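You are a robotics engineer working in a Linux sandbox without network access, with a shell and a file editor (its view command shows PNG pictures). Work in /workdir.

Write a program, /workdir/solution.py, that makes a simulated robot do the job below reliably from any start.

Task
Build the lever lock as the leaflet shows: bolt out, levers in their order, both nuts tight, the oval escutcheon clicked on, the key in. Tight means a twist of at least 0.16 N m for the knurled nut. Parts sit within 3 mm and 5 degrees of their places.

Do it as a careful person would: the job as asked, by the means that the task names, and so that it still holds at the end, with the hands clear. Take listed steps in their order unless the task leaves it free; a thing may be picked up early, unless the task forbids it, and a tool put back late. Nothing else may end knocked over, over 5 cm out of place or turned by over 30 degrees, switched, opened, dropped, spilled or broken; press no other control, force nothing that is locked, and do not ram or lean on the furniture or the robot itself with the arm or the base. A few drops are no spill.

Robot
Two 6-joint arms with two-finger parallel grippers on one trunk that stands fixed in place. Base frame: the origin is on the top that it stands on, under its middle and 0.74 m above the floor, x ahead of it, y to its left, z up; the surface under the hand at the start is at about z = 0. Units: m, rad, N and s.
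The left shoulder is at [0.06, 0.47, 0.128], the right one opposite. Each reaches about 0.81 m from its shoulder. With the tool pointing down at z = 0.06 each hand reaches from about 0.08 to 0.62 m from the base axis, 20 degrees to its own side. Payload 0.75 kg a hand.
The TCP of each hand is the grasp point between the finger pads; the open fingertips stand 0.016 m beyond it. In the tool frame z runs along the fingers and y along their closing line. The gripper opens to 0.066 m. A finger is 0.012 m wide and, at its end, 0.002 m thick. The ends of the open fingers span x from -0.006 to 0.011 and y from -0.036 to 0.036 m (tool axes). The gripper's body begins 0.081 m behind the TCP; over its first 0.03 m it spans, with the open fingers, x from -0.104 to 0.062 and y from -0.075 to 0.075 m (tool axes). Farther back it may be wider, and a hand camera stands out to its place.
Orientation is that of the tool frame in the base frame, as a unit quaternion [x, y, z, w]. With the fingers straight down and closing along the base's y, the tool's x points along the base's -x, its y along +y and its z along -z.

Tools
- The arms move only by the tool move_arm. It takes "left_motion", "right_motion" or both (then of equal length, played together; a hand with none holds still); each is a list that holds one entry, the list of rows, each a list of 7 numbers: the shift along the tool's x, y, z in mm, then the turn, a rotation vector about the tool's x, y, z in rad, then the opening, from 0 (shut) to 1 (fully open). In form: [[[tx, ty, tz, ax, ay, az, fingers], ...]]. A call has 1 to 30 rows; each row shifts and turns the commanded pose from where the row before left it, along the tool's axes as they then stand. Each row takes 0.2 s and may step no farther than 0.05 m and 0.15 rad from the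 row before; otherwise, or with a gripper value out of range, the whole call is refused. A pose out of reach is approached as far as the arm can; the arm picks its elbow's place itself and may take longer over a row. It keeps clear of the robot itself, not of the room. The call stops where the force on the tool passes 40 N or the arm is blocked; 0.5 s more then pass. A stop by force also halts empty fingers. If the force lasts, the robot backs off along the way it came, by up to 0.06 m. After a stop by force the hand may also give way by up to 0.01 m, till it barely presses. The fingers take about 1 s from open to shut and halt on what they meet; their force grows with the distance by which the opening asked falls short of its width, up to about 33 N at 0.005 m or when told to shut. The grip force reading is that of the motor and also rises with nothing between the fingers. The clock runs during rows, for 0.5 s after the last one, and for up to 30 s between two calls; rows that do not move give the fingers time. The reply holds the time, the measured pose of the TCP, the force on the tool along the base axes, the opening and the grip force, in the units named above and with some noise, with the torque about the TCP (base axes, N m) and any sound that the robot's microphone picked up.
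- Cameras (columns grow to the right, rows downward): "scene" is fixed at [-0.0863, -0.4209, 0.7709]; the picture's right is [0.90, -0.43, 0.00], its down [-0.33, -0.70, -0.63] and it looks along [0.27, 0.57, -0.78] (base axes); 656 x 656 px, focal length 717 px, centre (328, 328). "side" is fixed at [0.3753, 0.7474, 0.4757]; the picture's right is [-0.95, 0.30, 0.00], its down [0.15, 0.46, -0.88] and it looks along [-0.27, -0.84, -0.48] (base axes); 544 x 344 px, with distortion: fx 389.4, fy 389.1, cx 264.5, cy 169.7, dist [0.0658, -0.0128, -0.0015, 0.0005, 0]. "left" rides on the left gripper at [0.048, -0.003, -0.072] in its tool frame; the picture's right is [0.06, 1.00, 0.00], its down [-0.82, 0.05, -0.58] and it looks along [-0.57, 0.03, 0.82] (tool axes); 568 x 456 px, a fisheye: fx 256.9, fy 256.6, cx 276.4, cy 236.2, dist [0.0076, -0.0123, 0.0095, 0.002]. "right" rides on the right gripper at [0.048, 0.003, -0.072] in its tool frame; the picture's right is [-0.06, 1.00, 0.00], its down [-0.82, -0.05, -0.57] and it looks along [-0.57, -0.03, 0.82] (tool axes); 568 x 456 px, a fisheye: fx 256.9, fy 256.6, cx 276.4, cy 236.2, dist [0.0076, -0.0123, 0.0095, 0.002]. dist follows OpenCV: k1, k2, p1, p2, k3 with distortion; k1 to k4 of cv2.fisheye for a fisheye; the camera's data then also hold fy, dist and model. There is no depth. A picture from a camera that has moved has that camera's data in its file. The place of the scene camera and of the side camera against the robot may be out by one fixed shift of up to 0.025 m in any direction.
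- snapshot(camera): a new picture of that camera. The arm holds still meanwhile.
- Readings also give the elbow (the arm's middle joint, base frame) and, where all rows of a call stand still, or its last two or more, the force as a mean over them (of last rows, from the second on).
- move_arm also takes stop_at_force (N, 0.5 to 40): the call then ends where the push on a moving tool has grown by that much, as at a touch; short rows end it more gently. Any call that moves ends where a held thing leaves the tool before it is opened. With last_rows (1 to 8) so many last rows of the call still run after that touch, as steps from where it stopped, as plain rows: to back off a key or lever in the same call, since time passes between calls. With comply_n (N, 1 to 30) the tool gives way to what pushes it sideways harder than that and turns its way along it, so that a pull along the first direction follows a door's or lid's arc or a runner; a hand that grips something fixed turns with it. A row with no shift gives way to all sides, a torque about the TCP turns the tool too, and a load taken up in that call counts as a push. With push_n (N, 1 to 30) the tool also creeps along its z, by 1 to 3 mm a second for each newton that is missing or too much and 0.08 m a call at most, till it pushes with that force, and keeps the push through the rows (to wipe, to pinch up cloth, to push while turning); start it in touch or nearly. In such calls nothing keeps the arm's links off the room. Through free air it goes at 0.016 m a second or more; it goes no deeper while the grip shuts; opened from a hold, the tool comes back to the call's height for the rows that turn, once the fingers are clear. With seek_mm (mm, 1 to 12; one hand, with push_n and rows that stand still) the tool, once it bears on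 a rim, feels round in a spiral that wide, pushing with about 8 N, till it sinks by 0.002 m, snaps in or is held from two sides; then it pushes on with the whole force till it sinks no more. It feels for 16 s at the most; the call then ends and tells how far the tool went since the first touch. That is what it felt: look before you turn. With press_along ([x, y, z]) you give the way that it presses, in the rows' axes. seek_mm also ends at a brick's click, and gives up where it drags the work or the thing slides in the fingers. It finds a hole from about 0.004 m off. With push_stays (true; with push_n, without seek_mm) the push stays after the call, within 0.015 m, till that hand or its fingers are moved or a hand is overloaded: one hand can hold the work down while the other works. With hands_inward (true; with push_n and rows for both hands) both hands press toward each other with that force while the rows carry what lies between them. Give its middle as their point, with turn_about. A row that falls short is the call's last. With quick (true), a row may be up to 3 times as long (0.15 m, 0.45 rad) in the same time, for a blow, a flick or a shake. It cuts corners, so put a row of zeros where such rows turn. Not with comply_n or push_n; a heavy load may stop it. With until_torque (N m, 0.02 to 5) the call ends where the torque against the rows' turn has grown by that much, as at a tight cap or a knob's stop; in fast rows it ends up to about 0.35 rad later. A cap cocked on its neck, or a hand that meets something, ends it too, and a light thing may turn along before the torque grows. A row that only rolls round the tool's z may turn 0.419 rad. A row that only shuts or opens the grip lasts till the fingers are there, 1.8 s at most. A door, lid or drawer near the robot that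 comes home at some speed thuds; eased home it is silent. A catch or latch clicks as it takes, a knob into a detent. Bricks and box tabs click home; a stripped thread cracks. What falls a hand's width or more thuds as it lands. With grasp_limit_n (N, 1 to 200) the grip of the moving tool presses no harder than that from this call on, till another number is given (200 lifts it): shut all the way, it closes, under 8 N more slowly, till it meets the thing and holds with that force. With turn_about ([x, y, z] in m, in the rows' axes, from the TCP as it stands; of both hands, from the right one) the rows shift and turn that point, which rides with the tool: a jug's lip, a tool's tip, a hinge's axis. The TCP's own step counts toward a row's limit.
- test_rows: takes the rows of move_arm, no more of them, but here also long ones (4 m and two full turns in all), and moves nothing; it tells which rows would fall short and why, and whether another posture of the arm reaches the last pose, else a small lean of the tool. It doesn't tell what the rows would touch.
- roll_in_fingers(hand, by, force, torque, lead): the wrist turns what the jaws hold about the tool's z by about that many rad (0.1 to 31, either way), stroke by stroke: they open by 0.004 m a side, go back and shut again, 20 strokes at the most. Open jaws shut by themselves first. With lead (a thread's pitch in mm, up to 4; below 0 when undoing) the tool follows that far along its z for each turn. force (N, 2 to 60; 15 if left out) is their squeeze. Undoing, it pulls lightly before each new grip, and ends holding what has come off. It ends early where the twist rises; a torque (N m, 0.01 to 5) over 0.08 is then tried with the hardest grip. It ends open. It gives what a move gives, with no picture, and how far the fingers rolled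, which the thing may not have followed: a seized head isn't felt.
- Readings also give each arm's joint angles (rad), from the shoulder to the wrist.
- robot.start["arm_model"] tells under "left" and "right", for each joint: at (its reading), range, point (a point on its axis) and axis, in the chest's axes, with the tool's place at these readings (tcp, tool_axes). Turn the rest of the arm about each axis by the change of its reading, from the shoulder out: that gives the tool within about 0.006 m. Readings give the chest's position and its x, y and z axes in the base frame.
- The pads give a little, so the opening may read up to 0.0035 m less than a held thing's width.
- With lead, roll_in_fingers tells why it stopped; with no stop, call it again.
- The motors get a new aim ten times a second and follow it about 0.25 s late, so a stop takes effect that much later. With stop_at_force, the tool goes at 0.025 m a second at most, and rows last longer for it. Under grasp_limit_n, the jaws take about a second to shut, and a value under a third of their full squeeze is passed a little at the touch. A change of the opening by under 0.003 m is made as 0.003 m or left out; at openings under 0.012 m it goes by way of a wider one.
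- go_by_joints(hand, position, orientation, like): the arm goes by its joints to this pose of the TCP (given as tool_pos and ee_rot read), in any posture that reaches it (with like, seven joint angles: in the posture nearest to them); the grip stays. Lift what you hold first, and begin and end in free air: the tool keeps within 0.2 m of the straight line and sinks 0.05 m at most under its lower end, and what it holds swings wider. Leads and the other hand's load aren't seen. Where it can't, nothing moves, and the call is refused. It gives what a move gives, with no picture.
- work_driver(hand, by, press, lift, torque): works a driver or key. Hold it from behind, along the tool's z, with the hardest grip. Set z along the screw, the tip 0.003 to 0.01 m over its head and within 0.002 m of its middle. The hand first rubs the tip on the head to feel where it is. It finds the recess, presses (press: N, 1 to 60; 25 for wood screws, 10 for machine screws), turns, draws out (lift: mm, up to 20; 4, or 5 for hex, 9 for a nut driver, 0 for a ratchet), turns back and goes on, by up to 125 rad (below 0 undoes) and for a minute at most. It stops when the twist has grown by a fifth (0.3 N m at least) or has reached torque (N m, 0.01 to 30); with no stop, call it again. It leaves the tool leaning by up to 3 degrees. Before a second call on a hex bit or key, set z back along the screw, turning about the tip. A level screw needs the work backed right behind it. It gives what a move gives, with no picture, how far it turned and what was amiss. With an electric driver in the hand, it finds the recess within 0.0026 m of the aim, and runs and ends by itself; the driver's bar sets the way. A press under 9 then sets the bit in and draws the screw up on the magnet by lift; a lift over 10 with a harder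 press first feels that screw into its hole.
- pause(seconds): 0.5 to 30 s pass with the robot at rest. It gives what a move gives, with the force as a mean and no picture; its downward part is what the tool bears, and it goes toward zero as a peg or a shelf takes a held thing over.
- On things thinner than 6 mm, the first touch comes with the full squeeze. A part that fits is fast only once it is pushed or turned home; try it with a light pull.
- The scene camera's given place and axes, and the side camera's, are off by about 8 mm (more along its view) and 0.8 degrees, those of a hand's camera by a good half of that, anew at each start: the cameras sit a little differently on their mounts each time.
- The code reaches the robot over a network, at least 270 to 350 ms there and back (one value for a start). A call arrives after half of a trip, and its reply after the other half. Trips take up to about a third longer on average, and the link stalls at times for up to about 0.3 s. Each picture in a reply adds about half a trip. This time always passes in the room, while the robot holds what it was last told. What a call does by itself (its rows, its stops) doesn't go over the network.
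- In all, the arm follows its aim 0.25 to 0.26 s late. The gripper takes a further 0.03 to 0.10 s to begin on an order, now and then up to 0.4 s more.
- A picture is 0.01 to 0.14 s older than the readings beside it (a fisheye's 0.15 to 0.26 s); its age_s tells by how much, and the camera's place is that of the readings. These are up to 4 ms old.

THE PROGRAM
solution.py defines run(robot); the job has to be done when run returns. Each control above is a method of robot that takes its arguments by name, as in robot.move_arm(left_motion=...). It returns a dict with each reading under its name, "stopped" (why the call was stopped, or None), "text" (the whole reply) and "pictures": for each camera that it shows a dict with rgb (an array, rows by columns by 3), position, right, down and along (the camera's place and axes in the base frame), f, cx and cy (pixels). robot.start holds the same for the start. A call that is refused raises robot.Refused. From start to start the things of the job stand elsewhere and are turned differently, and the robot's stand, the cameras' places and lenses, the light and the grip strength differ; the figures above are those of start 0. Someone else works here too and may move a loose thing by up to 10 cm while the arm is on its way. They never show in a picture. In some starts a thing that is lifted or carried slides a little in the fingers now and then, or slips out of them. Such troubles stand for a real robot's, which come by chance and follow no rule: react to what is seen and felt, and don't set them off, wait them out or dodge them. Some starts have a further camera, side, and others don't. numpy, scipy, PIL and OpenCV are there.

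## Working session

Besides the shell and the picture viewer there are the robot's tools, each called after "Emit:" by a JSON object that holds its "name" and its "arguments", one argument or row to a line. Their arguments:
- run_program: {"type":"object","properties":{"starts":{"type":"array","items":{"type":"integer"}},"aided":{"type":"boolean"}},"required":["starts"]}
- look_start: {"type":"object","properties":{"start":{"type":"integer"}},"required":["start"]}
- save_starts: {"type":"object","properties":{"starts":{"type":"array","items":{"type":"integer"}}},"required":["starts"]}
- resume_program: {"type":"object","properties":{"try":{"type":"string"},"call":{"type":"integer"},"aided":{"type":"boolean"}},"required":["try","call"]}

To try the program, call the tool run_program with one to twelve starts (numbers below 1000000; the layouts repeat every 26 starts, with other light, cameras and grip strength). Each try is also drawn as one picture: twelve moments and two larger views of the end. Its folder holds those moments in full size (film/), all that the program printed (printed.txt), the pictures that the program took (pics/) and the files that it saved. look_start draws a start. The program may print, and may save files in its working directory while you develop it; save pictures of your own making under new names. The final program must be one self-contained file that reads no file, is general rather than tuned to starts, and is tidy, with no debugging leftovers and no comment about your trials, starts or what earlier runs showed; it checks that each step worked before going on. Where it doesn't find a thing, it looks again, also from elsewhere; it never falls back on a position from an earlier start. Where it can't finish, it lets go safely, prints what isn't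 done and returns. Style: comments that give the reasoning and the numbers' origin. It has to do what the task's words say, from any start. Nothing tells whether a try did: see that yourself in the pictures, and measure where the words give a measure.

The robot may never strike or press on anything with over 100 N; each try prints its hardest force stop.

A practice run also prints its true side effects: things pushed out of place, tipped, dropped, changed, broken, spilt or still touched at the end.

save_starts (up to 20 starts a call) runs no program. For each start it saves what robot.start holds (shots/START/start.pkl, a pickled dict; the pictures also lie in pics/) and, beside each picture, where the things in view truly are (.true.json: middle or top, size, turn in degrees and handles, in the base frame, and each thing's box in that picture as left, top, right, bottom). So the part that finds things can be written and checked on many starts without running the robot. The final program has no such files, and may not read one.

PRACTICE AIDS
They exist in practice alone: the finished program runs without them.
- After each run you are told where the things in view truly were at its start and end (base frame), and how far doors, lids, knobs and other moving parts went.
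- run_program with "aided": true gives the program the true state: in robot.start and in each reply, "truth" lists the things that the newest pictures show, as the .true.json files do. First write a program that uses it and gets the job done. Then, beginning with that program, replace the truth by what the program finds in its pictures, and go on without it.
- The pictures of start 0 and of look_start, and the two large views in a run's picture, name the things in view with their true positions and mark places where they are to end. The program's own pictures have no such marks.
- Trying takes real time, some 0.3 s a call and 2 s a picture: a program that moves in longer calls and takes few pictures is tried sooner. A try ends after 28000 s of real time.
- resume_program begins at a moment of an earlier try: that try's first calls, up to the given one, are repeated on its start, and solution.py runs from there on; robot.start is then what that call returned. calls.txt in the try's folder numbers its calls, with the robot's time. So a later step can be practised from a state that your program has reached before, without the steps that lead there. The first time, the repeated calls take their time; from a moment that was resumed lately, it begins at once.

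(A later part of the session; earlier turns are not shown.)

```bash
cd /workdir; cat src/a_* src/b_* src/c_*
```

```text
import copy
import itertools

import cv2
import numpy as np
from scipy.spatial.transform import Rotation

# --------------------------------------------------------------------------------------
# Poses: 4 x 4 matrices in millimetres; angles are given in degrees.
# --------------------------------------------------------------------------------------

X, Y, Z = np.eye(3)


def pose(place=(0, 0, 0), axes=None):
    T = np.eye(4)
    T[:3, 3] = place
    if axes is not None:
        T[:3, :3] = axes
    return T


def shift(x=0.0, y=0.0, z=0.0):
    return pose((x, y, z))


def turn(axis, degrees):
    return pose(axes=Rotation.from_rotvec(np.radians(degrees) * unit(axis)).as_matrix())


def inverse(T):
    return pose(-T[:3, :3].T @ T[:3, 3], T[:3, :3].T)


def carry(T, points):
    return np.asarray(points, float) @ T[:3, :3].T + T[:3, 3]


def unit(v):
    v = np.asarray(v, float)
    return v / np.maximum(np.linalg.norm(v, axis=-1, keepdims=True), 1e-12)


def as_pose(step):
    """The pose for six numbers: a shift in mm and a rotation vector in degrees."""
    return pose(step[:3], Rotation.from_rotvec(np.radians(step[3:])).as_matrix())


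def as_step(T):
    return np.r_[T[:3, 3], np.degrees(Rotation.from_matrix(T[:3, :3]).as_rotvec())]


def gap(A, B):
    """How far two poses are apart: (mm, degrees)."""
    step = as_step(inverse(A) @ B)
    return np.linalg.norm(step[:3]), np.linalg.norm(step[3:])


def yaw_of(T):
    return np.degrees(np.arctan2(T[1, 0] - T[0, 1], T[0, 0] + T[1, 1]))


def tilt_of(T):
    return np.degrees(np.arccos(np.clip(T[2, 2], -1, 1)))


def wrap(degrees):
    return (degrees + 180) % 360 - 180


def grid(xs, ys, zs):
    return np.stack(np.meshgrid(xs, ys, zs), -1).reshape(-1, 3)


def widen(mask, pixels):
    return cv2.dilate(mask, cv2.getStructuringElement(cv2.MORPH_ELLIPSE, (2 * pixels + 1,) * 2))


def doubt(sigmas, frame=np.eye(4)):
    """The covariance of a pose whose errors (3 in mm, 3 in degrees) are independent in `frame`."""
    R, arm = frame[:3, :3], np.radians(np.cross(frame[:3, 3], frame[:3, :3].T).T)
    root = np.block([[R, arm], [np.zeros((3, 3)), R]]) * sigmas
    return root @ root.T


# --------------------------------------------------------------------------------------
# Shapes: every thing is a few prisms, seen by the cameras as sample points on their edges.
# --------------------------------------------------------------------------------------

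def box(x0, x1, y0, y1):
    return np.array([(x0, y0), (x1, y0), (x1, y1), (x0, y1)], float)


def oval(x, y, rx, ry=None, corners=24):
    a = np.arange(corners) * 2 * np.pi / corners
    return np.c_[x + rx * np.cos(a), y + (ry or rx) * np.sin(a)]


def rounded_box(x0, x1, y0, y1, radius):
    centres = [(x1 - radius, y1 - radius), (x0 + radius, y1 - radius),
               (x0 + radius, y0 + radius), (x1 - radius, y0 + radius)]
    return np.vstack([oval(x, y, radius, corners=16)[np.arange(4 * i, 4 * i + 5) % 16]
                      for i, (x, y) in enumerate(centres)])


def cross2(a, b):
    return a[..., 0] * b[..., 1] - a[..., 1] * b[..., 0]


class Prism:
    """An outline with holes, raised from z0 to z1 in `frame`. `rims` names the ends whose
    edges show ("t" top, "b" bottom, "s" the sides); they are sampled `sparse` times more thinly."""

    def __init__(self, outline, z0, z1, holes=(), frame=None, rims="tbs", sparse=1):
        self.rings = []
        for i, ring in enumerate([outline, *holes]):
            ring = np.asarray(ring, float)
            anticlockwise = cross2(ring, np.roll(ring, -1, 0)).sum() > 0
            self.rings.append(ring if anticlockwise == (i == 0) else ring[::-1])
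        self.z0, self.z1, self.rims, self.sparse = z0, z1, rims, sparse
        self.frame = np.eye(4) if frame is None else frame
        self.starts = np.vstack(self.rings)
        self.sides = np.vstack([np.roll(ring, -1, 0) - ring for ring in self.rings])
        self.low, self.high = self.starts.min(0), self.starts.max(0)
        self.corners = carry(self.frame, [(*corner, z) for z in (z0, z1) for corner in self.rings[0]])

    def moved(self, T):
        return Prism(self.rings[0], self.z0, self.z1, self.rings[1:], T @ self.frame, self.rims, self.sparse)

    def skin(self):
        """Points at most 4 mm apart round both of its ends."""
        round_ = np.vstack([a + side * np.linspace(0, 1, int(np.linalg.norm(side) / 4) + 1, False)[:, None]
                            for a, side in zip(self.starts, self.sides)])
        return carry(self.frame, np.vstack([np.c_[round_, np.full(len(round_), z)] for z in (self.z0, self.z1)]))

    def contains(self, points):
        """Even-odd test of plane points against the outline and its holes."""
        rel = points[:, None] - self.starts
        rise = self.sides[:, 1]
        spans = (rel[..., 1] >= 0) != (rel[..., 1] >= rise)
        return (spans & ((cross2(self.sides, rel) > 0) == (rise > 0))).sum(1) % 2 == 1

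    def hides(self, points, eye):
        """Which lines of sight from `points` to `eye` run through this prism."""
        back = inverse(self.frame)
        points, eye = carry(back, points), carry(back, eye)
        way = eye - points
        way[np.abs(way) < 1e-9] = 1e-9
        t0 = (np.r_[self.low, self.z0] - points) / way
        t1 = (np.r_[self.high, self.z1] - points) / way
        enter = np.maximum(np.minimum(t0, t1).max(1), 0)
        leave = np.minimum(np.maximum(t0, t1).min(1), 1)
        hidden = enter < leave
        near = np.flatnonzero(hidden)
        if len(near):
            a = (points[near] + way[near] * enter[near, None])[:, :2]
            d = (way[near] * (leave - enter)[near, None])[:, :2]
            rel = self.starts - a[:, None]
            det = cross2(d[:, None], self.sides)
            det[np.abs(det) < 1e-12] = 1e-12
            s, t = cross2(rel, self.sides) / det, cross2(rel, d[:, None]) / det
            crossed = ((s > 0) & (s < 1) & (t >= 0) & (t <= 1)).any(1)
            hidden[near] = crossed | self.contains(a + d / 2)
        return hidden

    def edges(self):
        """Its edges as (start, end, normal of one face, normal of the other, smooth)."""
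        for ring in self.rings:
            way = unit(np.roll(ring, -1, 0) - ring)
            normals = np.c_[way[:, 1], -way[:, 0], np.zeros(len(ring))]
            for i, a in enumerate(ring):
                b = ring[(i + 1) % len(ring)]
                if "t" in self.rims:
                    yield np.r_[a, self.z1], np.r_[b, self.z1], Z, normals[i], False
                if "b" in self.rims:
                    yield np.r_[a, self.z0], np.r_[b, self.z0], -Z, normals[i], False
                if "s" in self.rims and self.z1 - self.z0 > 3.5:
                    smooth = normals[i] @ normals[i - 1] > 0.85
                    yield np.r_[a, self.z0], np.r_[a, self.z1], normals[i - 1], normals[i], smooth


class Shape:
    """Prisms and painted lines (start, end, normal of their face), sampled `spacing` mm apart."""

    def __init__(self, prisms, lines=(), spacing=2.0, counts=None):
        self.prisms, self.spacing = prisms, spacing
        edges = [(carry(p.frame, a), carry(p.frame, b), p.frame[:3, :3] @ n, p.frame[:3, :3] @ m, smooth, p.sparse)
                 for p in prisms for a, b, n, m, smooth in p.edges()]
        edges += [(np.array(a, float), np.array(b, float), n, n, False, 1) for a, b, n in lines]
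        a, b, n, m, smooth, sparse = (np.array(column) for column in zip(*edges))
        length = np.linalg.norm(b - a, axis=1) / sparse
        self.counts = np.maximum(np.round(length / spacing), 1).astype(int) if counts is None else counts
        self.edge = np.repeat(np.arange(len(a)), self.counts)
        part = np.concatenate([(np.arange(k) + 0.5) / k for k in self.counts])
        self.points = a[self.edge] + (b - a)[self.edge] * part[:, None]
        self.tangents = unit(b - a)[self.edge]
        self.normals = n[self.edge], m[self.edge]
        self.smooth, self.painted = smooth[self.edge], self.edge >= len(a) - len(lines)
        self.weights = np.minimum(length / self.counts / spacing, 1)[self.edge]
        self.corners = np.vstack([prism.corners for prism in prisms] or [self.points])
        self.skin = np.vstack([self.points] + [prism.skin() for prism in prisms])
        self.middle = (self.corners.min(0) + self.corners.max(0)) / 2

    def hides(self, points, eye):
        hidden = np.zeros(len(points), bool)
        for prism in self.prisms:
            hidden |= prism.hides(points, eye)
        return hidden

    def seen_from(self, eye):
        """Which samples show from `eye`; a round side shows only where it is the outline."""
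        sight = unit(eye - self.points)
        one, other = ((sight * n).sum(1) > 0 for n in self.normals)
        seen = np.where(self.smooth, one != other, one | other)
        lifted = self.points + 0.3 * sight + 0.1 * unit(self.normals[0] + self.normals[1])
        seen[seen] = ~self.hides(lifted[seen], eye)
        return seen


# --------------------------------------------------------------------------------------
# Pictures, and fitting a shape's edges to them
# --------------------------------------------------------------------------------------

class View:
    """One picture with its lens and the camera's pose (right, down, along)."""

    def __init__(self, picture):
        self.rgb = picture["rgb"].astype(np.float32)
        axes = np.column_stack([picture["right"], picture["down"], picture["along"]])
        self.pose = pose(1000 * np.asarray(picture["position"]), Rotation.from_matrix(axes).as_matrix())
        self.focal = np.array([picture["f"], picture.get("fy", picture["f"])])
        self.centre = np.array([picture["cx"], picture["cy"]])
        self.fisheye = picture.get("model") == "fisheye"
        self.dist = np.asarray(picture.get("dist", np.zeros(5)), float)
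        self.smoothed = cv2.GaussianBlur(self.rgb, (0, 0), 0.6)
        self.maps = {}
        self.free = np.ones(self.rgb.shape[:2], np.uint8)      # 0 where nothing can be seen
        if self.fisheye:
            self.free[:] = 0                                    # the lens fills a circle only
            cv2.circle(self.free, tuple(int(c) for c in self.centre), 272, 1, -1)
        self.free[:3] = self.free[-3:] = self.free[:, :3] = self.free[:, -3:] = 0

    @property
    def eye(self):
        return self.pose[:3, 3]

    def bend(self, angle):
        return angle * np.polyval(np.r_[self.dist[3::-1], 1], angle ** 2)

    def project(self, points):
        P = (np.asarray(points, float) - self.eye) @ self.pose[:3, :3]
        if self.fisheye:
            r = np.maximum(np.hypot(P[..., 0], P[..., 1]), 1e-9)
            flat = P[..., :2] * (self.bend(np.minimum(np.arctan2(r, P[..., 2]), 1.6)) / r)[..., None]
        else:
            flat = P[..., :2] / np.maximum(P[..., 2:], 1e-3)
            r2 = np.minimum((flat ** 2).sum(-1, keepdims=True), 2)
            flat = flat * (1 + self.dist[0] * r2 + self.dist[1] * r2 ** 2)
        return flat * self.focal + self.centre

    def rays(self, pixels):
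        flat = (np.asarray(pixels, float) - self.centre) / self.focal
        r = np.maximum(np.linalg.norm(flat, axis=-1, keepdims=True), 1e-9)
        if self.fisheye:
            table = np.linspace(0, 1.6, 400)
            angle = np.interp(r, self.bend(table), table)
        else:
            table = np.linspace(0, 1.4, 400)
            angle = np.arctan(np.interp(r, table * (1 + self.dist[0] * table ** 2 + self.dist[1] * table ** 4), table))
        return np.concatenate([flat / r * np.sin(angle), np.cos(angle)], -1) @ self.pose[:3, :3].T

    def on_level(self, pixels, z):
        rays = self.rays(pixels)
        return self.eye + rays * (z - self.eye[2]) / np.minimum(rays[..., 2:], -1e-3)

    def sample(self, image, pixels, how=cv2.INTER_LINEAR):
        grid = np.asarray(pixels, np.float32)
        flat = grid.reshape(len(grid), -1, 2)
        return cv2.remap(image, flat, None, how).reshape(grid.shape[:-1] + image.shape[2:])

    def is_free(self, pixels):
        return self.sample(self.free, pixels, cv2.INTER_NEAREST) > 0

    def edge_maps(self, spread):
        """Edge strength (0 to 1) in eight directions, each widened by `spread` pixels."""
        if spread not in self.maps:
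            level = self.smoothed.mean(2) + 40
            gx, gy = (cv2.Sobel(self.smoothed, cv2.CV_32F, i, 1 - i, scale=1 / 8) / level[..., None]
                      for i in (1, 0))
            xx, xy, yy = (gx * gx).mean(2), (gx * gy).mean(2), (gy * gy).mean(2)
            strength = np.sqrt(np.hypot(xx - yy, 2 * xy))
            strength = strength ** 2 / (strength ** 2 + 0.035 ** 2) * self.free
            angle = np.arctan2(2 * xy, xx - yy)
            maps = []
            for k in range(8):
                along = strength * np.maximum(np.cos(angle - k * np.pi / 4), 0) ** 2
                maps.append(cv2.GaussianBlur(widen(along.astype(np.float32), spread), (0, 0), 0.4 + spread / 2))
            self.maps[spread] = np.array(maps)
        return self.maps[spread]

    def outline(self, shape, T, others=()):
        """The shape's visible samples: their indices, pixels, normals in the picture and weights."""
        index = np.flatnonzero(shape.seen_from(carry(inverse(T), self.eye)))
        points = carry(T, shape.points[index])
        pixels = self.project(points)
        keep = self.is_free(pixels) if len(index) else np.zeros(0, bool)
        lifted = points + 0.5 * unit(self.eye - points)
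        for other, place in others:
            back = inverse(place)
            keep[keep] = ~other.hides(carry(back, lifted[keep]), carry(back, self.eye))
        index, points, pixels = index[keep], points[keep], pixels[keep]
        tangents = shape.tangents[index] @ T[:3, :3].T
        along = unit(self.project(points + 0.2 * tangents) - pixels)
        broadside = np.linalg.norm(np.cross(tangents, unit(self.eye - points)), axis=1)
        return index, pixels, along[:, ::-1] * (1, -1), shape.weights[index] * broadside

    def matches(self, outline, slides, spread):
        """For each slide of an outline over the picture (one for all its samples, or one for
        each), the weight of the samples that lie on edges."""
        _, pixels, normals, weights = outline
        maps, stride = self.edge_maps(spread), len(pixels) // 200 + 1
        way = np.round(np.arctan2(normals[::stride, 1], normals[::stride, 0]) * 8 / np.pi).astype(int) % 8
        at = np.round(pixels[::stride] + slides.reshape(len(slides), -1, 2)[:, ::stride]).astype(int)
        at = np.clip(at, 0, (maps.shape[2] - 1, maps.shape[1] - 1))
        return maps[way, at[..., 1], at[..., 0]] @ weights[::stride] * stride

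    def trace(self, pixels, normals, reach):
        """Looks `reach` pixels to both sides of each pixel for the likeliest edge. Gives its
        offset, its strength (0 to 1) and which way it turns brighter."""
        steps = np.arange(-reach - 1.5, reach + 1.6, 0.5)
        along = normals[:, ::-1] * (1, -1)
        line = pixels[:, None] + normals[:, None] * steps[:, None]
        profile = sum(self.sample(self.smoothed, line + k * along[:, None]) for k in (-1, 0, 1)) / 3
        slope = profile[:, 2:] - profile[:, :-2]
        steep = np.sqrt((slope ** 2).mean(2))
        strength = steep / (profile[:, 1:-1].mean(2) + 40)
        strength = strength ** 2 / (strength ** 2 + 0.03 ** 2) * self.is_free(line[:, 1:-1])
        peak = (steep[:, 1:-1] >= steep[:, :-2]) & (steep[:, 1:-1] > steep[:, 2:])
        merit = peak * strength[:, 1:-1] * steep[:, 1:-1] ** 0.3 * np.exp(-(steps[2:-2] / (reach + 0.5)) ** 2)
        rows, best = np.arange(len(pixels)), merit.argmax(1) + 1
        left, mid, right = (steep[rows, best + k] for k in (-1, 0, 1))
        offset = steps[best + 1] + 0.25 * np.clip((right - left) / np.maximum(2 * mid - left - right, 1e-6), -1, 1)
        found = strength[rows, best] * (merit.max(1) > 0)
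        return offset, found, slope[rows, best].mean(1) / np.maximum(mid, 1e-6)

    def evidence(self, shape, T, others):
        """How many pixels more of the shape's edges are found than chance, which finds 0.4 of
        them, would give. Edges that fall together in the picture count once."""
        index, pixels, normals, weights = self.outline(shape, T, others)
        if not len(index):
            return 0.0
        offset, found, _ = self.trace(pixels, normals, 1.5)
        lengths = weights * shape.spacing * self.focal[0] / np.linalg.norm(carry(T, shape.points[index]) - self.eye, axis=1)
        apart = pixels[:, None] - pixels
        near = np.exp(-((apart * normals).sum(2) / 2.5) ** 2 - (cross2(apart, normals) / 5) ** 2) * (normals @ normals.T) ** 8
        crowd = near @ lengths / (5 * np.sqrt(np.pi))
        return (lengths / np.maximum(crowd, 1)) @ (found * np.exp(-(offset / 1.2) ** 2) - 0.4)


class Fit:
    """A fitted pose, its covariance, how much of the shape's visible edges was found there
    (0 to 1), and how many samples that rests on."""

    def __init__(self, T, cov, support=0.0, count=0.0):
        self.pose, self.cov, self.support, self.count = T, cov, support, count
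        self.rating = support


def fit(shape, start, views, cov, reaches=(4, 3, 2, 1.5), prior=None, others=()):
    """Moves the shape till its edges lie on those in the pictures. `cov` tells how far, in the
    shape's own axes, the pose is expected to differ from `prior`. A seventh unknown takes up
    glare, which makes bright faces look a fraction of a pixel wider all round."""
    T, glare = start, 0.0
    prior = start if prior is None else prior
    pull = np.eye(7) / 0.4 ** 2
    pull[:6, :6] = np.linalg.inv(cov)
    for reach in reaches:
        traces = []
        for view in views:
            index, pixels, normals, weights = view.outline(shape, T, others)
            if len(index):
                offset, found, sign = view.trace(pixels, normals, reach)
                aims = (pixels * normals).sum(1) + offset
                traces.append((view, shape.points[index], normals, aims, weights, found, sign))
        if not traces:
            return Fit(prior, cov)
        for _ in range(3):
            H, g = pull.copy(), -pull @ np.r_[as_step(inverse(prior) @ T), glare]
            support = count = 0.0
            for view, points, normals, aims, weights, found, sign in traces:
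                at = (view.project(carry(T, points + 0.05 * np.eye(4, 3)[:, None])) * normals).sum(2)
                across = (at[:3] - at[3]).T / 0.05
                J = np.c_[across, np.radians(np.cross(points, across)), -sign]
                miss = aims - at[3] + glare * sign
                # Neighbouring samples err together, so each counts as if it were off by a pixel.
                w = weights * found / (1 + (miss / (0.3 * reach + 0.1)) ** 2) ** 2
                H += J.T @ (J * w[:, None])
                g += J.T @ (w * miss)
                support += (weights * found * np.exp(-(miss / 1.2) ** 2)).sum()
                count += weights.sum()
            step = np.linalg.solve(H, g)
            T, glare = T @ as_pose(step[:6]), glare + step[6]
    return Fit(T, np.linalg.inv(H)[:6, :6], support / max(count, 1e-6), count)


def sweep(view, shape, poses, radius, spread=2, others=(), keep=4):
    """Slides the shape, at each of the poses, up to `radius` pixels over the picture. Gives the
    best (score, pose); a slide is taken as a swing of the pose about the camera."""
    steps = np.arange(-(radius // spread) * spread, radius + 1, spread)
    slides = grid(steps, steps, [0])[:, :2]
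    results = []
    for T in poses:
        outline = _, pixels, _, weights = view.outline(shape, T, others)
        if len(pixels) < 8:
            continue
        scores = view.matches(outline, slides, spread) / weights.sum()
        middle = pixels.mean(0)
        a, b = view.rays(np.array([middle, middle + slides[scores.argmax()]]))
        swing = pose(axes=Rotation.from_rotvec(np.cross(a, b)).as_matrix())
        results.append((scores.max(), pose(view.eye) @ swing @ pose(-view.eye) @ T))
    return sorted(results, key=lambda result: -result[0])[:keep]


def slide(views, shape, T, radius):
    """Slides the shape level by up to `radius` mm, in all views at once; gives the best (score, pose)."""
    steps = np.linspace(-radius, radius, 13)
    shifts, middle = grid(steps, steps, [0]), carry(T, shape.middle)
    scores, count = 0, 10
    for view in views:
        outline = view.outline(shape, T)
        if len(outline[0]):
            spread = int(np.clip(round(0.8 * radius / 6 * view.focal[0] / np.linalg.norm(view.eye - middle)), 1, 4))
            scores = scores + view.matches(outline, view.project(middle + shifts) - view.project(middle), spread)
            count += outline[3].sum()
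    return np.max(scores) / count, pose(shifts[np.argmax(scores)]) @ T

# --------------------------------------------------------------------------------------
# Kinematics
# --------------------------------------------------------------------------------------

MOVING = [0, 1, 3, 4, 5, 6]         # the third of the seven joints in the readings is a dummy
DOWN = turn(Y, 180)                 # fingers straight down, closing along y, camera towards -x


class Chain:
    """An arm's six joints as arm_model gives them; joint angles are in radians."""

    def __init__(self, start, hand):
        model = start["arm_model"][hand]
        chest = pose(1000 * np.array(start["chest position"]))
        self.zero = np.array(model["at"])[MOVING]
        self.limits = np.array(model["range"])[MOVING]
        self.points = carry(chest, 1000 * np.array(model["point"])[MOVING])
        self.axes = unit(np.array(model["axis"])[MOVING])
        axes = Rotation.from_matrix(np.array(model["tool_axes"]).T).as_matrix()
        self.tool = chest @ pose(1000 * np.array(model["tcp"]), axes)
        self.skews = np.cross(self.axes[:, None], np.eye(3)).transpose(0, 2, 1)

    def spread(self, q):
        """The tool's pose, and a point on each joint's axis and that axis, at the angles q."""
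        angle = (q - self.zero)[:, None, None]
        turns = np.eye(3) + np.sin(angle) * self.skews + (1 - np.cos(angle)) * self.skews @ self.skews
        R, p = np.eye(3), np.zeros(3)
        points, axes = np.empty((6, 3)), np.empty((6, 3))
        for i in range(6):
            points[i], axes[i] = R @ self.points[i] + p, R @ self.axes[i]
            R = R @ turns[i]
            p = points[i] - R @ self.points[i]
        return pose(p, R) @ self.tool, points, axes

    def forward(self, q):
        return self.spread(q)[0]

    def jacobian(self, q):
        """The tool's pose, and its shift (mm) and turn (rad) in base axes per radian of each joint."""
        T, points, axes = self.spread(q)
        return T, np.vstack([np.cross(axes, T[:3, 3] - points).T, axes.T])

    def solve(self, target, q):
        """The joint angles near q that reach the target, or None."""
        scale = np.r_[1, 1, 1, 200, 200, 200]
        for _ in range(30):
            T, J = self.jacobian(q)
            miss = scale * np.r_[target[:3, 3] - T[:3, 3],
                                 Rotation.from_matrix(target[:3, :3] @ T[:3, :3].T).as_rotvec()]
            if np.abs(miss).max() < 0.005:
                return q
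            J = J * scale[:, None]
            step = np.linalg.solve(J.T @ J + np.eye(6), J.T @ miss)
            q = q + step * min(1, 0.6 / np.abs(step).max())
        return None
```

```bash
cd /workdir; cat src/d_* src/e_*
```

```text
# --------------------------------------------------------------------------------------
# The fingers, in the tool frame. Measured in hand pictures taken at several openings: each is
# a triangular frame whose inner face leans in by 1 in 10, so that the tips meet first.
# --------------------------------------------------------------------------------------

TIP = 16.0                          # the tips stand this far beyond the TCP
PAD = 3.15                          # x of the middle of the 10 mm wide tips
WIDEST = 66.0


def on_finger(x, z, thickness=0.0):
    return (x, 0.1 * (TIP - z) + thickness, z)


def bulge(angles, thickness):
    return [on_finger(16.3 + 11.2 * np.cos(a), -49.7 + 11.2 * np.sin(a), thickness) for a in np.radians(angles)]


# The edges of a finger that its own camera sees against the background.
FINGER_EDGES = [[on_finger(-1.8, TIP), on_finger(8.1, TIP)],
                [on_finger(-1.8, TIP), on_finger(-25.1, -50)],
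                [on_finger(8.1, TIP, 1.55), on_finger(17.84, -32, 18.46)],
                bulge(range(-20, 51, 10), 18.85),
                [on_finger(-15, -55.5), on_finger(16, -55.5)]]
# Convex pieces that make up a finger: the tip, the middle and the root.
FINGER_PIECES = [[on_finger(x, z, t) for z, xs, thick in sections for x in xs for t in (0, thick)] for sections in (
    [(TIP, (-1.8, 8.1), 1.6), (-36, (-20.2, 18.7), 19)],
    [(-36, (-20.2, 18.7), 19), (-42, (-22.3, 24.7), 19), (-47, (-24, 27.4), 19), (-54, (-26, 27.4), 19),
     (-60, (-24, 21), 19)],
    [(-60, (-19, 19), 19), (-78, (-19, 19), 19)])]


def both_fingers(points, opening):
    return [np.asarray(points) * (1, side, 1) + (0, side * opening / 2, 0) for side in (1, -1)]


def finger_points():
    points = []
    for z in (16, 14, 12, 9, 6, 2, -3, -9, -16, -25, -36, -47, -60):
        back, thick = TIP - z, min(1.6 + 0.35 * (TIP - z), 19)
        for x in np.linspace(-1.8 - 0.35 * back, 8.1 + 0.2 * back + 8 * (z < -40), 5):
            points += [on_finger(x, z, t) for t in (0, thick / 2, thick)]
    return np.array(points)


FINGER = finger_points()
# The rest of the hand, as the other hand's camera shows it: the fingers' rail, the camera on
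# its stalk, the block that stands out opposite to it, and the wrist.
BODY = np.vstack([grid(np.linspace(-32, 32, 6), np.linspace(-75, 75, 13), [-76, -112]),
                  grid([40, 52], [-8, 8], [-68]), grid([62], [-8, 8], [-78, -90]),
                  *(grid([x], [-24, -8, 8, 24], [z]) for x, z in
                    [(-46, -115), (-60, -108), (-75, -101), (-90, -96), (-104, -101), (-114, -124)]),
                  grid([-36, 0, 36], [-36, 0, 36], [-135, -170, -205, -240])])
# What the robot keeps away from its own shoulder, whose two round steps are (radius, height).
# These are the sizes at which test_rows begins to refuse a pose.
GUARDED = np.vstack([*both_fingers(FINGER, WIDEST), BODY[BODY[:, 0] > -80]])
SHOULDER = [(113, 77), (90, 134)]


def along_all_edges(corners, steps=5):
    """Points on all lines between the corners: a fisheye bends a convex body's edges."""
    corners = np.asarray(corners, float)
    parts = np.linspace(0, 1, steps + 1)[:, None, None, None]
    return (corners * parts + corners[:, None] * (1 - parts)).reshape(-1, 3)


def blank_fingers(view, tool, opening, margin=2):
    """Marks what the fingers cover in a hand picture as not to be seen."""
    covered = np.zeros_like(view.free)
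    for piece in FINGER_PIECES:
        for points in both_fingers(along_all_edges(piece), opening):
            pixels = view.project(carry(tool, points)).astype(np.float32)
            cv2.fillConvexPoly(covered, np.round(16 * cv2.convexHull(pixels)).astype(np.int32), 1, shift=4)
    view.free[cv2.dilate(covered, cv2.getStructuringElement(cv2.MORPH_ELLIPSE, (2 * margin + 1,) * 2)) > 0] = 0


def find_fingers(view, tool, opening):
    """Where the tool truly is for this camera, from the outline of its dark, open fingers."""
    lines = [(a, b, -side * Y) for edge in FINGER_EDGES
             for side, points in zip((1, -1), both_fingers(edge, opening)) for a, b in zip(points, points[1:])]
    shape = Shape([], lines, spacing=1.5)
    index, pixels, normals, _ = view.outline(shape, tool)
    # Of many shifts, take the one where it is darkest just inside the outline and lightest outside.
    cores = both_fingers(on_finger(0, -25, 6), opening)
    inward = view.project(carry(tool, np.where(shape.points[index, 1:2] > 0, *cores))) - pixels
    normals *= np.sign((normals * inward).sum(1))[:, None]
    light = np.log(cv2.GaussianBlur(view.rgb.max(2), (0, 0), 2) + 10)
    steps = np.arange(-12, 12.1, 1.5)
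    shifts = np.stack(np.meshgrid(steps, steps, steps), -1).reshape(-1, 3)
    at = view.project(carry(tool, shape.points[index[::2]] + shifts[:, None]))
    contrast = view.sample(light, at - 4 * normals[::2]) - view.sample(light, at + 4 * normals[::2])
    best = shifts[(np.clip(contrast, -0.7, 0.7) * view.is_free(at)).mean(1).argmax()]
    # Only the edge at the fingers' root tells their distance, so the fit starts from several.
    cov = doubt((5, 5, 5, 0.7, 0.7, 0.7))
    first = fit(shape, tool @ pose(best), [view], cov, (6, 4, 3))
    return max((fit(shape, first.pose @ shift(-0.1 * z, 0, z), [view], cov, (6, 4, 3, 2, 1.5), tool)
                for z in np.arange(-4, 4.1, 0.8)), key=lambda found: found.support)

# --------------------------------------------------------------------------------------
# The kit, measured in close hand pictures. The world frame has its origin under the middle
# of the case, on the board; the bolt shoots along +y. Each part's own axes are those of the
# world once it is in its place.
# --------------------------------------------------------------------------------------

TABLE = -12.0                       # the board is 12 mm thick
BOARD = (-141, 129, -300, 300)
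FLOOR, RIM = 3.0, 23.0              # heights of the case's floor and of its walls
PIVOT, KEYHOLE, BOSS = (22, -34), (-10, 8), (-16.5, 7.9)
STUDS = [(41, 49), (-34, -48)]
STUD_TOP, PIVOT_TOP = 36.0, 33.0
HOLDER = (-76, -250)                # the hole of the key's holder
PLATE, LEVER = 3.0, 2.5             # thickness of the bolt's plate and of a lever
CAP = 2.0                           # and of the cap's plate
LEAFLET = (193, 420, 265)           # how far it leans back, its width and its height


def case_prisms():
    wall = [(35.6, 62), (48.5, 62), (50, 60.5), (50, -60.5), (48.5, -62), (-48.5, -62), (-50, -60.5), (-50, 60.5),
            (-48.5, 62), (8.4, 62), (8.4, 59), (-47, 59), (-47, -59), (47, -59), (47, 59), (35.6, 59)]
    prisms = [Prism(wall, FLOOR, RIM), Prism(rounded_box(-50, 50, -62, 62, 2), 0, FLOOR, rims=""),
              Prism(oval(*KEYHOLE, 5.8), FLOOR, 7, [oval(*KEYHOLE, 3)], rims="t"),
              Prism(oval(*PIVOT, 3), FLOOR, 30, rims=""), Prism(oval(*PIVOT, 1.8), 30, PIVOT_TOP, rims="t"),
              Prism(box(36.75, 38.5, -27.8, 7.8), FLOOR, 11.2, rims="tb")]
    for stud in STUDS:
        prisms += [Prism(oval(*stud, 4.1), FLOOR, RIM, rims="t"), Prism(oval(*stud, 2.5), RIM, STUD_TOP, rims="ts")]
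    for side in (1, -1):            # the ward block's two pins, and the two ends of the comb's pocket
        prisms += [Prism(oval(-34, 8 + 18 * side, 2.35), FLOOR, 15.5, rims=""),
                   Prism(oval(-34, 8 + 18 * side, 1.3), 15.5, 18, rims="t")]
        end = np.array([(47, 22.85), (38.5, 22.85), (38.5, 17.8), (36.75, 17.8), (36.75, 24.6), (47, 24.6)])
        prisms.append(Prism(end * (1, side) + (0, -10), FLOOR, 19))
    return prisms


def fixture_prisms():
    """The case, the blocks that hold it, the key's holder and the board's label."""
    corner = np.array([(50, 48), (59, 48), (59, 71), (38, 71), (38, 62), (50, 62)])
    return case_prisms() + [Prism(corner * (a, b), 0, 9, rims="") for a in (1, -1) for b in (1, -1)] + [
        Prism(box(-19, 15, -12, 12) + HOLDER, 0, 26, [box(-16, 5, -5, 5) + HOLDER], rims=""),
        Prism(box(-138, -123.5, 195.5, 293), -1, 0, rims="t", sparse=2)]


def board_prisms():
    """The board, two pegs, and the stands of the escutcheon and of the levers."""
    return [Prism(box(*BOARD), TABLE, 0, rims="tb", sparse=3), Prism(oval(-106, -135, 10, 22), 0, 10, rims=""),
            *(Prism(oval(x, -262, 2, corners=8), 0, 7, rims="") for x in (14, 75)),
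            *(Prism(box(x - 6, x + 6, y - 4, y + 56), 0, 10, rims="") for x in (69, -6, -81) for y in (120, 225))]


class Grip:
    """The pads close along `axis` on a part that is `width` wide there, their tips 3 mm beyond
    `centre`. The hand may pitch about that axis, and stay up to `give` mm higher to keep
    clear. A grip that is not `final` only serves to turn the part over or to move it; one
    with a `cost` is a second choice."""

    def __init__(self, centre, axis, width, give, pitches=(0,), final=True, pad=PAD, cost=0):
        self.width, self.give, self.final, self.cost = width, give, final, cost
        across = turn(Z, 90 * axis[0]) @ turn(X, 90 * axis[2]) @ turn(Y, 90 * axis[2])
        self.holds = [pose(centre) @ turn(axis, pitch) @ across @ turn(Z, yaw) @ DOWN @ shift(-pad, 0, 3 - TIP)
                      for pitch in pitches for yaw in (0, 180)]


ANY_PITCH, SOME_PITCH = np.arange(-180, 180, 7.5), np.arange(-50, 51, 10)


class Part:
    """`seat` is its place in the lock; it first meets the lock `entry` mm above that, and may be
    let go `drop` mm above it. It shows its `colour` round the point `mark`. `alike` are moves
    after which it is the same, `rests` the ways that it can lie on a flat top."""

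    def __init__(self, name, shape, colour, seat, grips, entry, drop, mark=None, alike=(), rests=()):
        self.name, self.shape, self.colour, self.seat = name, shape, colour, seat
        self.grips, self.entry, self.drop = grips, entry, drop
        self.mark = shape.middle if mark is None else np.array(mark, float)
        self.alike, self.rests = [np.eye(4), *alike], [np.eye(4), *rests]
        self.close_up = shape       # its shape with all that shows while it is in the hand
        self.pose = None            # where it was seen last
        self.placed = False         # on or in the lock, though perhaps not yet fast
        self.failures = []          # tool poses at which it could not be taken

    def lying(self, turned, spot, level):
        """Its pose when it is turned that way, with its mark over the spot, on a top at that level."""
        x, y, _ = carry(turned, self.mark)
        return shift(spot[0] - x, spot[1] - y, level - carry(turned, self.shape.corners)[:, 2].min()) @ turned

    def nearest_rest(self, T):
        """What is left of that pose once the nearest way of lying flat is taken out of it."""
        return min((T @ alike @ inverse(rest) for rest in self.rests for alike in self.alike), key=tilt_of)

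    def levelled(self, T):
        """That pose; if it is within 4 degrees of lying flat, it is made to lie quite flat."""
        left, middle = self.nearest_rest(T), pose(carry(T, self.shape.middle))
        return middle @ turn(np.cross(left[:3, 2], Z), tilt_of(left)) @ inverse(middle) @ T if tilt_of(left) < 4 else T

    def apart(self, A, B):
        """How far two poses of it differ: (mm, degrees)."""
        middle = pose(self.shape.middle)
        return min((gap(A @ alike @ middle, B @ middle) for alike in self.alike), key=lambda both: both[1])

    @property
    def middle(self):
        return carry(self.pose, self.shape.middle)


def comb():
    # Six bright leaves, one for each lever, show on both sides and leave a dark strip below.
    # From afar they run together, and only their common outline is seen.
    body, corners = [Prism(box(-3.6, 3.6, -22, 22), 0, 19)], box(-20.3, 20.3, 3.1, 17.4)
    gaps = [((-20.3, z), (20.3, z)) for leaf in range(5) for z in np.array([4.7, 5.75]) + leaf * LEVER]
    outline, stripes = ([((3.85 * side, *a), (3.85 * side, *b), side * X) for side in (1, -1) for a, b in lines]
                        for lines in (list(zip(corners, np.roll(corners, 1, 0))), gaps))
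    part = Part("spring comb", Shape(body, outline, 1.5), "blued", shift(42.75, -10, FLOOR),
                [Grip((-2.6, 0, 16), Y, 44, 1), Grip((0, 0, 10), Y, 44, 4.5, ANY_PITCH, False),
                 Grip((0, 0, 10), X, 7.7, 4, final=False), Grip((0, 0, 9.5), Z, 19, 2, (0, 180), False)],
                16, 4, alike=[turn(Z, 180)], rests=[turn(Y, 90)])
    part.close_up = Shape(body, outline + stripes, 1.5)
    return part


def ward():
    half = np.array([(-6, 23), (-5, 24), (15, 24), (16, 23), (16, 13.2), (12.6, 11), (8.7, 4.2)])
    outline = np.vstack([half, half[::-1] * (1, -1)])
    shape = Shape([Prism(outline, 0, 16, [oval(0, y, 2.65, corners=16) for y in (18, -18)])], spacing=1.5)
    return Part("ward block", shape, "brass", shift(-34, 8, FLOOR),
                [Grip((4, 0, 10), Y, 48, 3), Grip((5, 0, 8), Y, 48, 4, ANY_PITCH, False),
                 *(Grip((5, y, 9), X, 22, 3, SOME_PITCH, False) for y in (18, -18))], 15, 2,
                rests=[turn(Y, 90), turn(Y, -90)])


def bolt():
    plate = [(13, -7.3), (13, 70), (-13, 70), (-13, 46), (-8, 46), (-8, 37.3), (-13, 37.3), (-13, -7.3)]
    shape = Shape([Prism(plate, 0, 4, [box(-3.5, 3.5, -3.8, 14.8)], rims="t"), Prism(box(-13, 13, 70, 110), 0, 18),
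                   Prism(box(-2, 2, 46, 50), 4, 25.5, rims="ts")], spacing=1.5)
    return Part("bolt", shape, "brass", shift(*PIVOT, FLOOR),
                [Grip((0, 90, 11), Y, 40, 3), Grip((0, 105, 12), X, 26, 2),
                 Grip((0, 90, 9), Y, 40, 3, ANY_PITCH, False), Grip((0, 85, 9), X, 26, 4, SOME_PITCH, False)],
                PIVOT_TOP - FLOOR, 2, (0, 90, 8), rests=[turn(Y, 90), turn(Y, -90)])


def lever(colour, level, belly, slot):
    """The levers differ in how far their belly stands out and in where the gate's slot is."""
    outline = [(14, 20), (14, 61), (-12, 61), (-belly, 56), (2.9 - belly, 42), (-belly, 28), (-12, 20),
               (-9.1, -4), (-4, -9), (4, -9), (10, -4)]
    gate = [(side * x + (slot if x < 2 else 0), y) for side in (1, -1) for x, y in
            [(4.3, 33.1), (4.3, 38.8), (1.6, 38.8), (1.6, 45.1), (4.3, 45.1), (4.3, 51)][::side]]
    shape = Shape([Prism(outline, 0, LEVER, [oval(0, 0, 3.3), gate], rims="t")],
                  [((14, 27.8, LEVER), (-belly, 27.8, LEVER), Z)], 1.5)
    height = FLOOR + PLATE + level * LEVER
    # The fingers have the most room in the case at its head. Near its shoulder, though, an arm
    # can only get at the other end. It may drop the last bit once it is on the bolt's stump.
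    grips = [Grip(((14 - belly) / 2, y, 1.2), X, 14 + belly, 2.3, SOME_PITCH[2:-2], cost=cost) for y, cost in ((57.5, 0), (25, 4))]
    grips.append(Grip((0.7, 2, 1.2), X, 22, 2.3, SOME_PITCH[1:-1], cost=7))
    return Part(colour + " lever", shape, colour, shift(*PIVOT, height), grips,
                PIVOT_TOP - height, min(26 - height, 10), (0, 13, LEVER))


def cap():
    a = np.radians(np.linspace(-140, 140, 17))
    keyhole = np.vstack([3.1 * np.c_[np.cos(a), np.sin(a)], [(-2.6, 1.85), (-14.8, 1.85), (-14.8, -1.85), (-2.6, -1.85)]])
    holes = [oval(*stud, 2.9) for stud in STUDS] + [oval(*PIVOT, 3.7), box(18.6, 25.5, -1.9, 17.9)]
    shape = Shape([Prism(rounded_box(-50, 50, -62, 62, 3), 0, CAP, holes, rims="t"),
                   Prism(oval(*BOSS, 31.4, 18.9, 32), CAP, 13, [keyhole + KEYHOLE]),
                   Prism(oval(*BOSS, 31.4, 18.9, 32), 13, 15, [oval(*BOSS, 29, 17.2, 32)], rims="t")])
    return Part("cap", shape, "steel", shift(z=RIM), [Grip((*BOSS, 8), Y, 37.8, 3)], STUD_TOP - RIM, 1, (0, 0, CAP))


def nut(stud):
    hole = [oval(0, 0, 2.7, corners=16)]
    shape = Shape([Prism(oval(0, 0, 11.7), 5, 14, hole), Prism(oval(0, 0, 5.5, corners=16), 0, 5, hole)], spacing=1.5)
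    # The final grip has the nut on the tool's own axis, about which the wrist will turn it.
    return Part("nut", shape, "brass", shift(*stud, RIM + CAP),
                [Grip((0, 0, 9.5), Y, 23.4, 1.5, pad=0), Grip((0, 0, 9.5), Y, 23.4, 3, ANY_PITCH, False),
                 Grip((0, 0, 7), Z, 14, 2, final=False)],
                STUD_TOP - RIM - CAP, 0, alike=[turn(Z, a) for a in range(15, 360, 15)], rests=[turn(Y, 90), turn(Y, 180)])


def escutcheon():
    # A shallow, shiny dome: only its outline and its slot show steadily.
    slot = [(*corner, 3) for corner in rounded_box(-9.8, 9.8, -3.3, 3.3, 2.5)]
    shape = Shape([Prism(oval(0, 0, 28.2, 16.6, 32), 0, 1, rims="t"), Prism(oval(0, 0, 22, 11), 1, 3, rims="")],
                  [(a, b, Z) for a, b in zip(slot, slot[1:] + slot[:1])], 1.5)
    return Part("escutcheon", shape, "steel", shift(*BOSS, RIM + 13), [Grip((0, 0, 1.5), Y, 33, 1.5)], 3, 5,
                alike=[turn(Z, 180)])


def key():
    shape = Shape([Prism(oval(0, 0, 2.65, corners=16), 0, 57, rims="bs"),
                   Prism(oval(0, 70, 14, corners=32), -1.9, 1.9, [oval(0, 70, 8.25)], turn(X, 90)),
                   Prism(box(-13.2, -2, -1.2, 1.2), 5.5, 17)], spacing=1.5)
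    return Part("key", shape, "steel", shift(*KEYHOLE, FLOOR), [Grip((0, 0, 70), X, 28, 4, ANY_PITCH)],
                RIM + 16 - FLOOR, 3, (0, 0, 60), rests=[turn(X, 90), turn(X, -90)])


def kit():
    """The parts in the order of the leaflet's steps."""
    levers = [("red", 19.0, -1.4), ("white", 13.2, 1.6), ("blue", 16.1, 0.1),
              ("black", 21.0, -2.4), ("green", 14.6, 0.8), ("purple", 17.6, -0.7)]
    return [comb(), ward(), bolt(), *(lever(colour, level, *cut) for level, (colour, *cut) in enumerate(levers)),
            cap(), *map(nut, STUDS), escutcheon(), key()]
```

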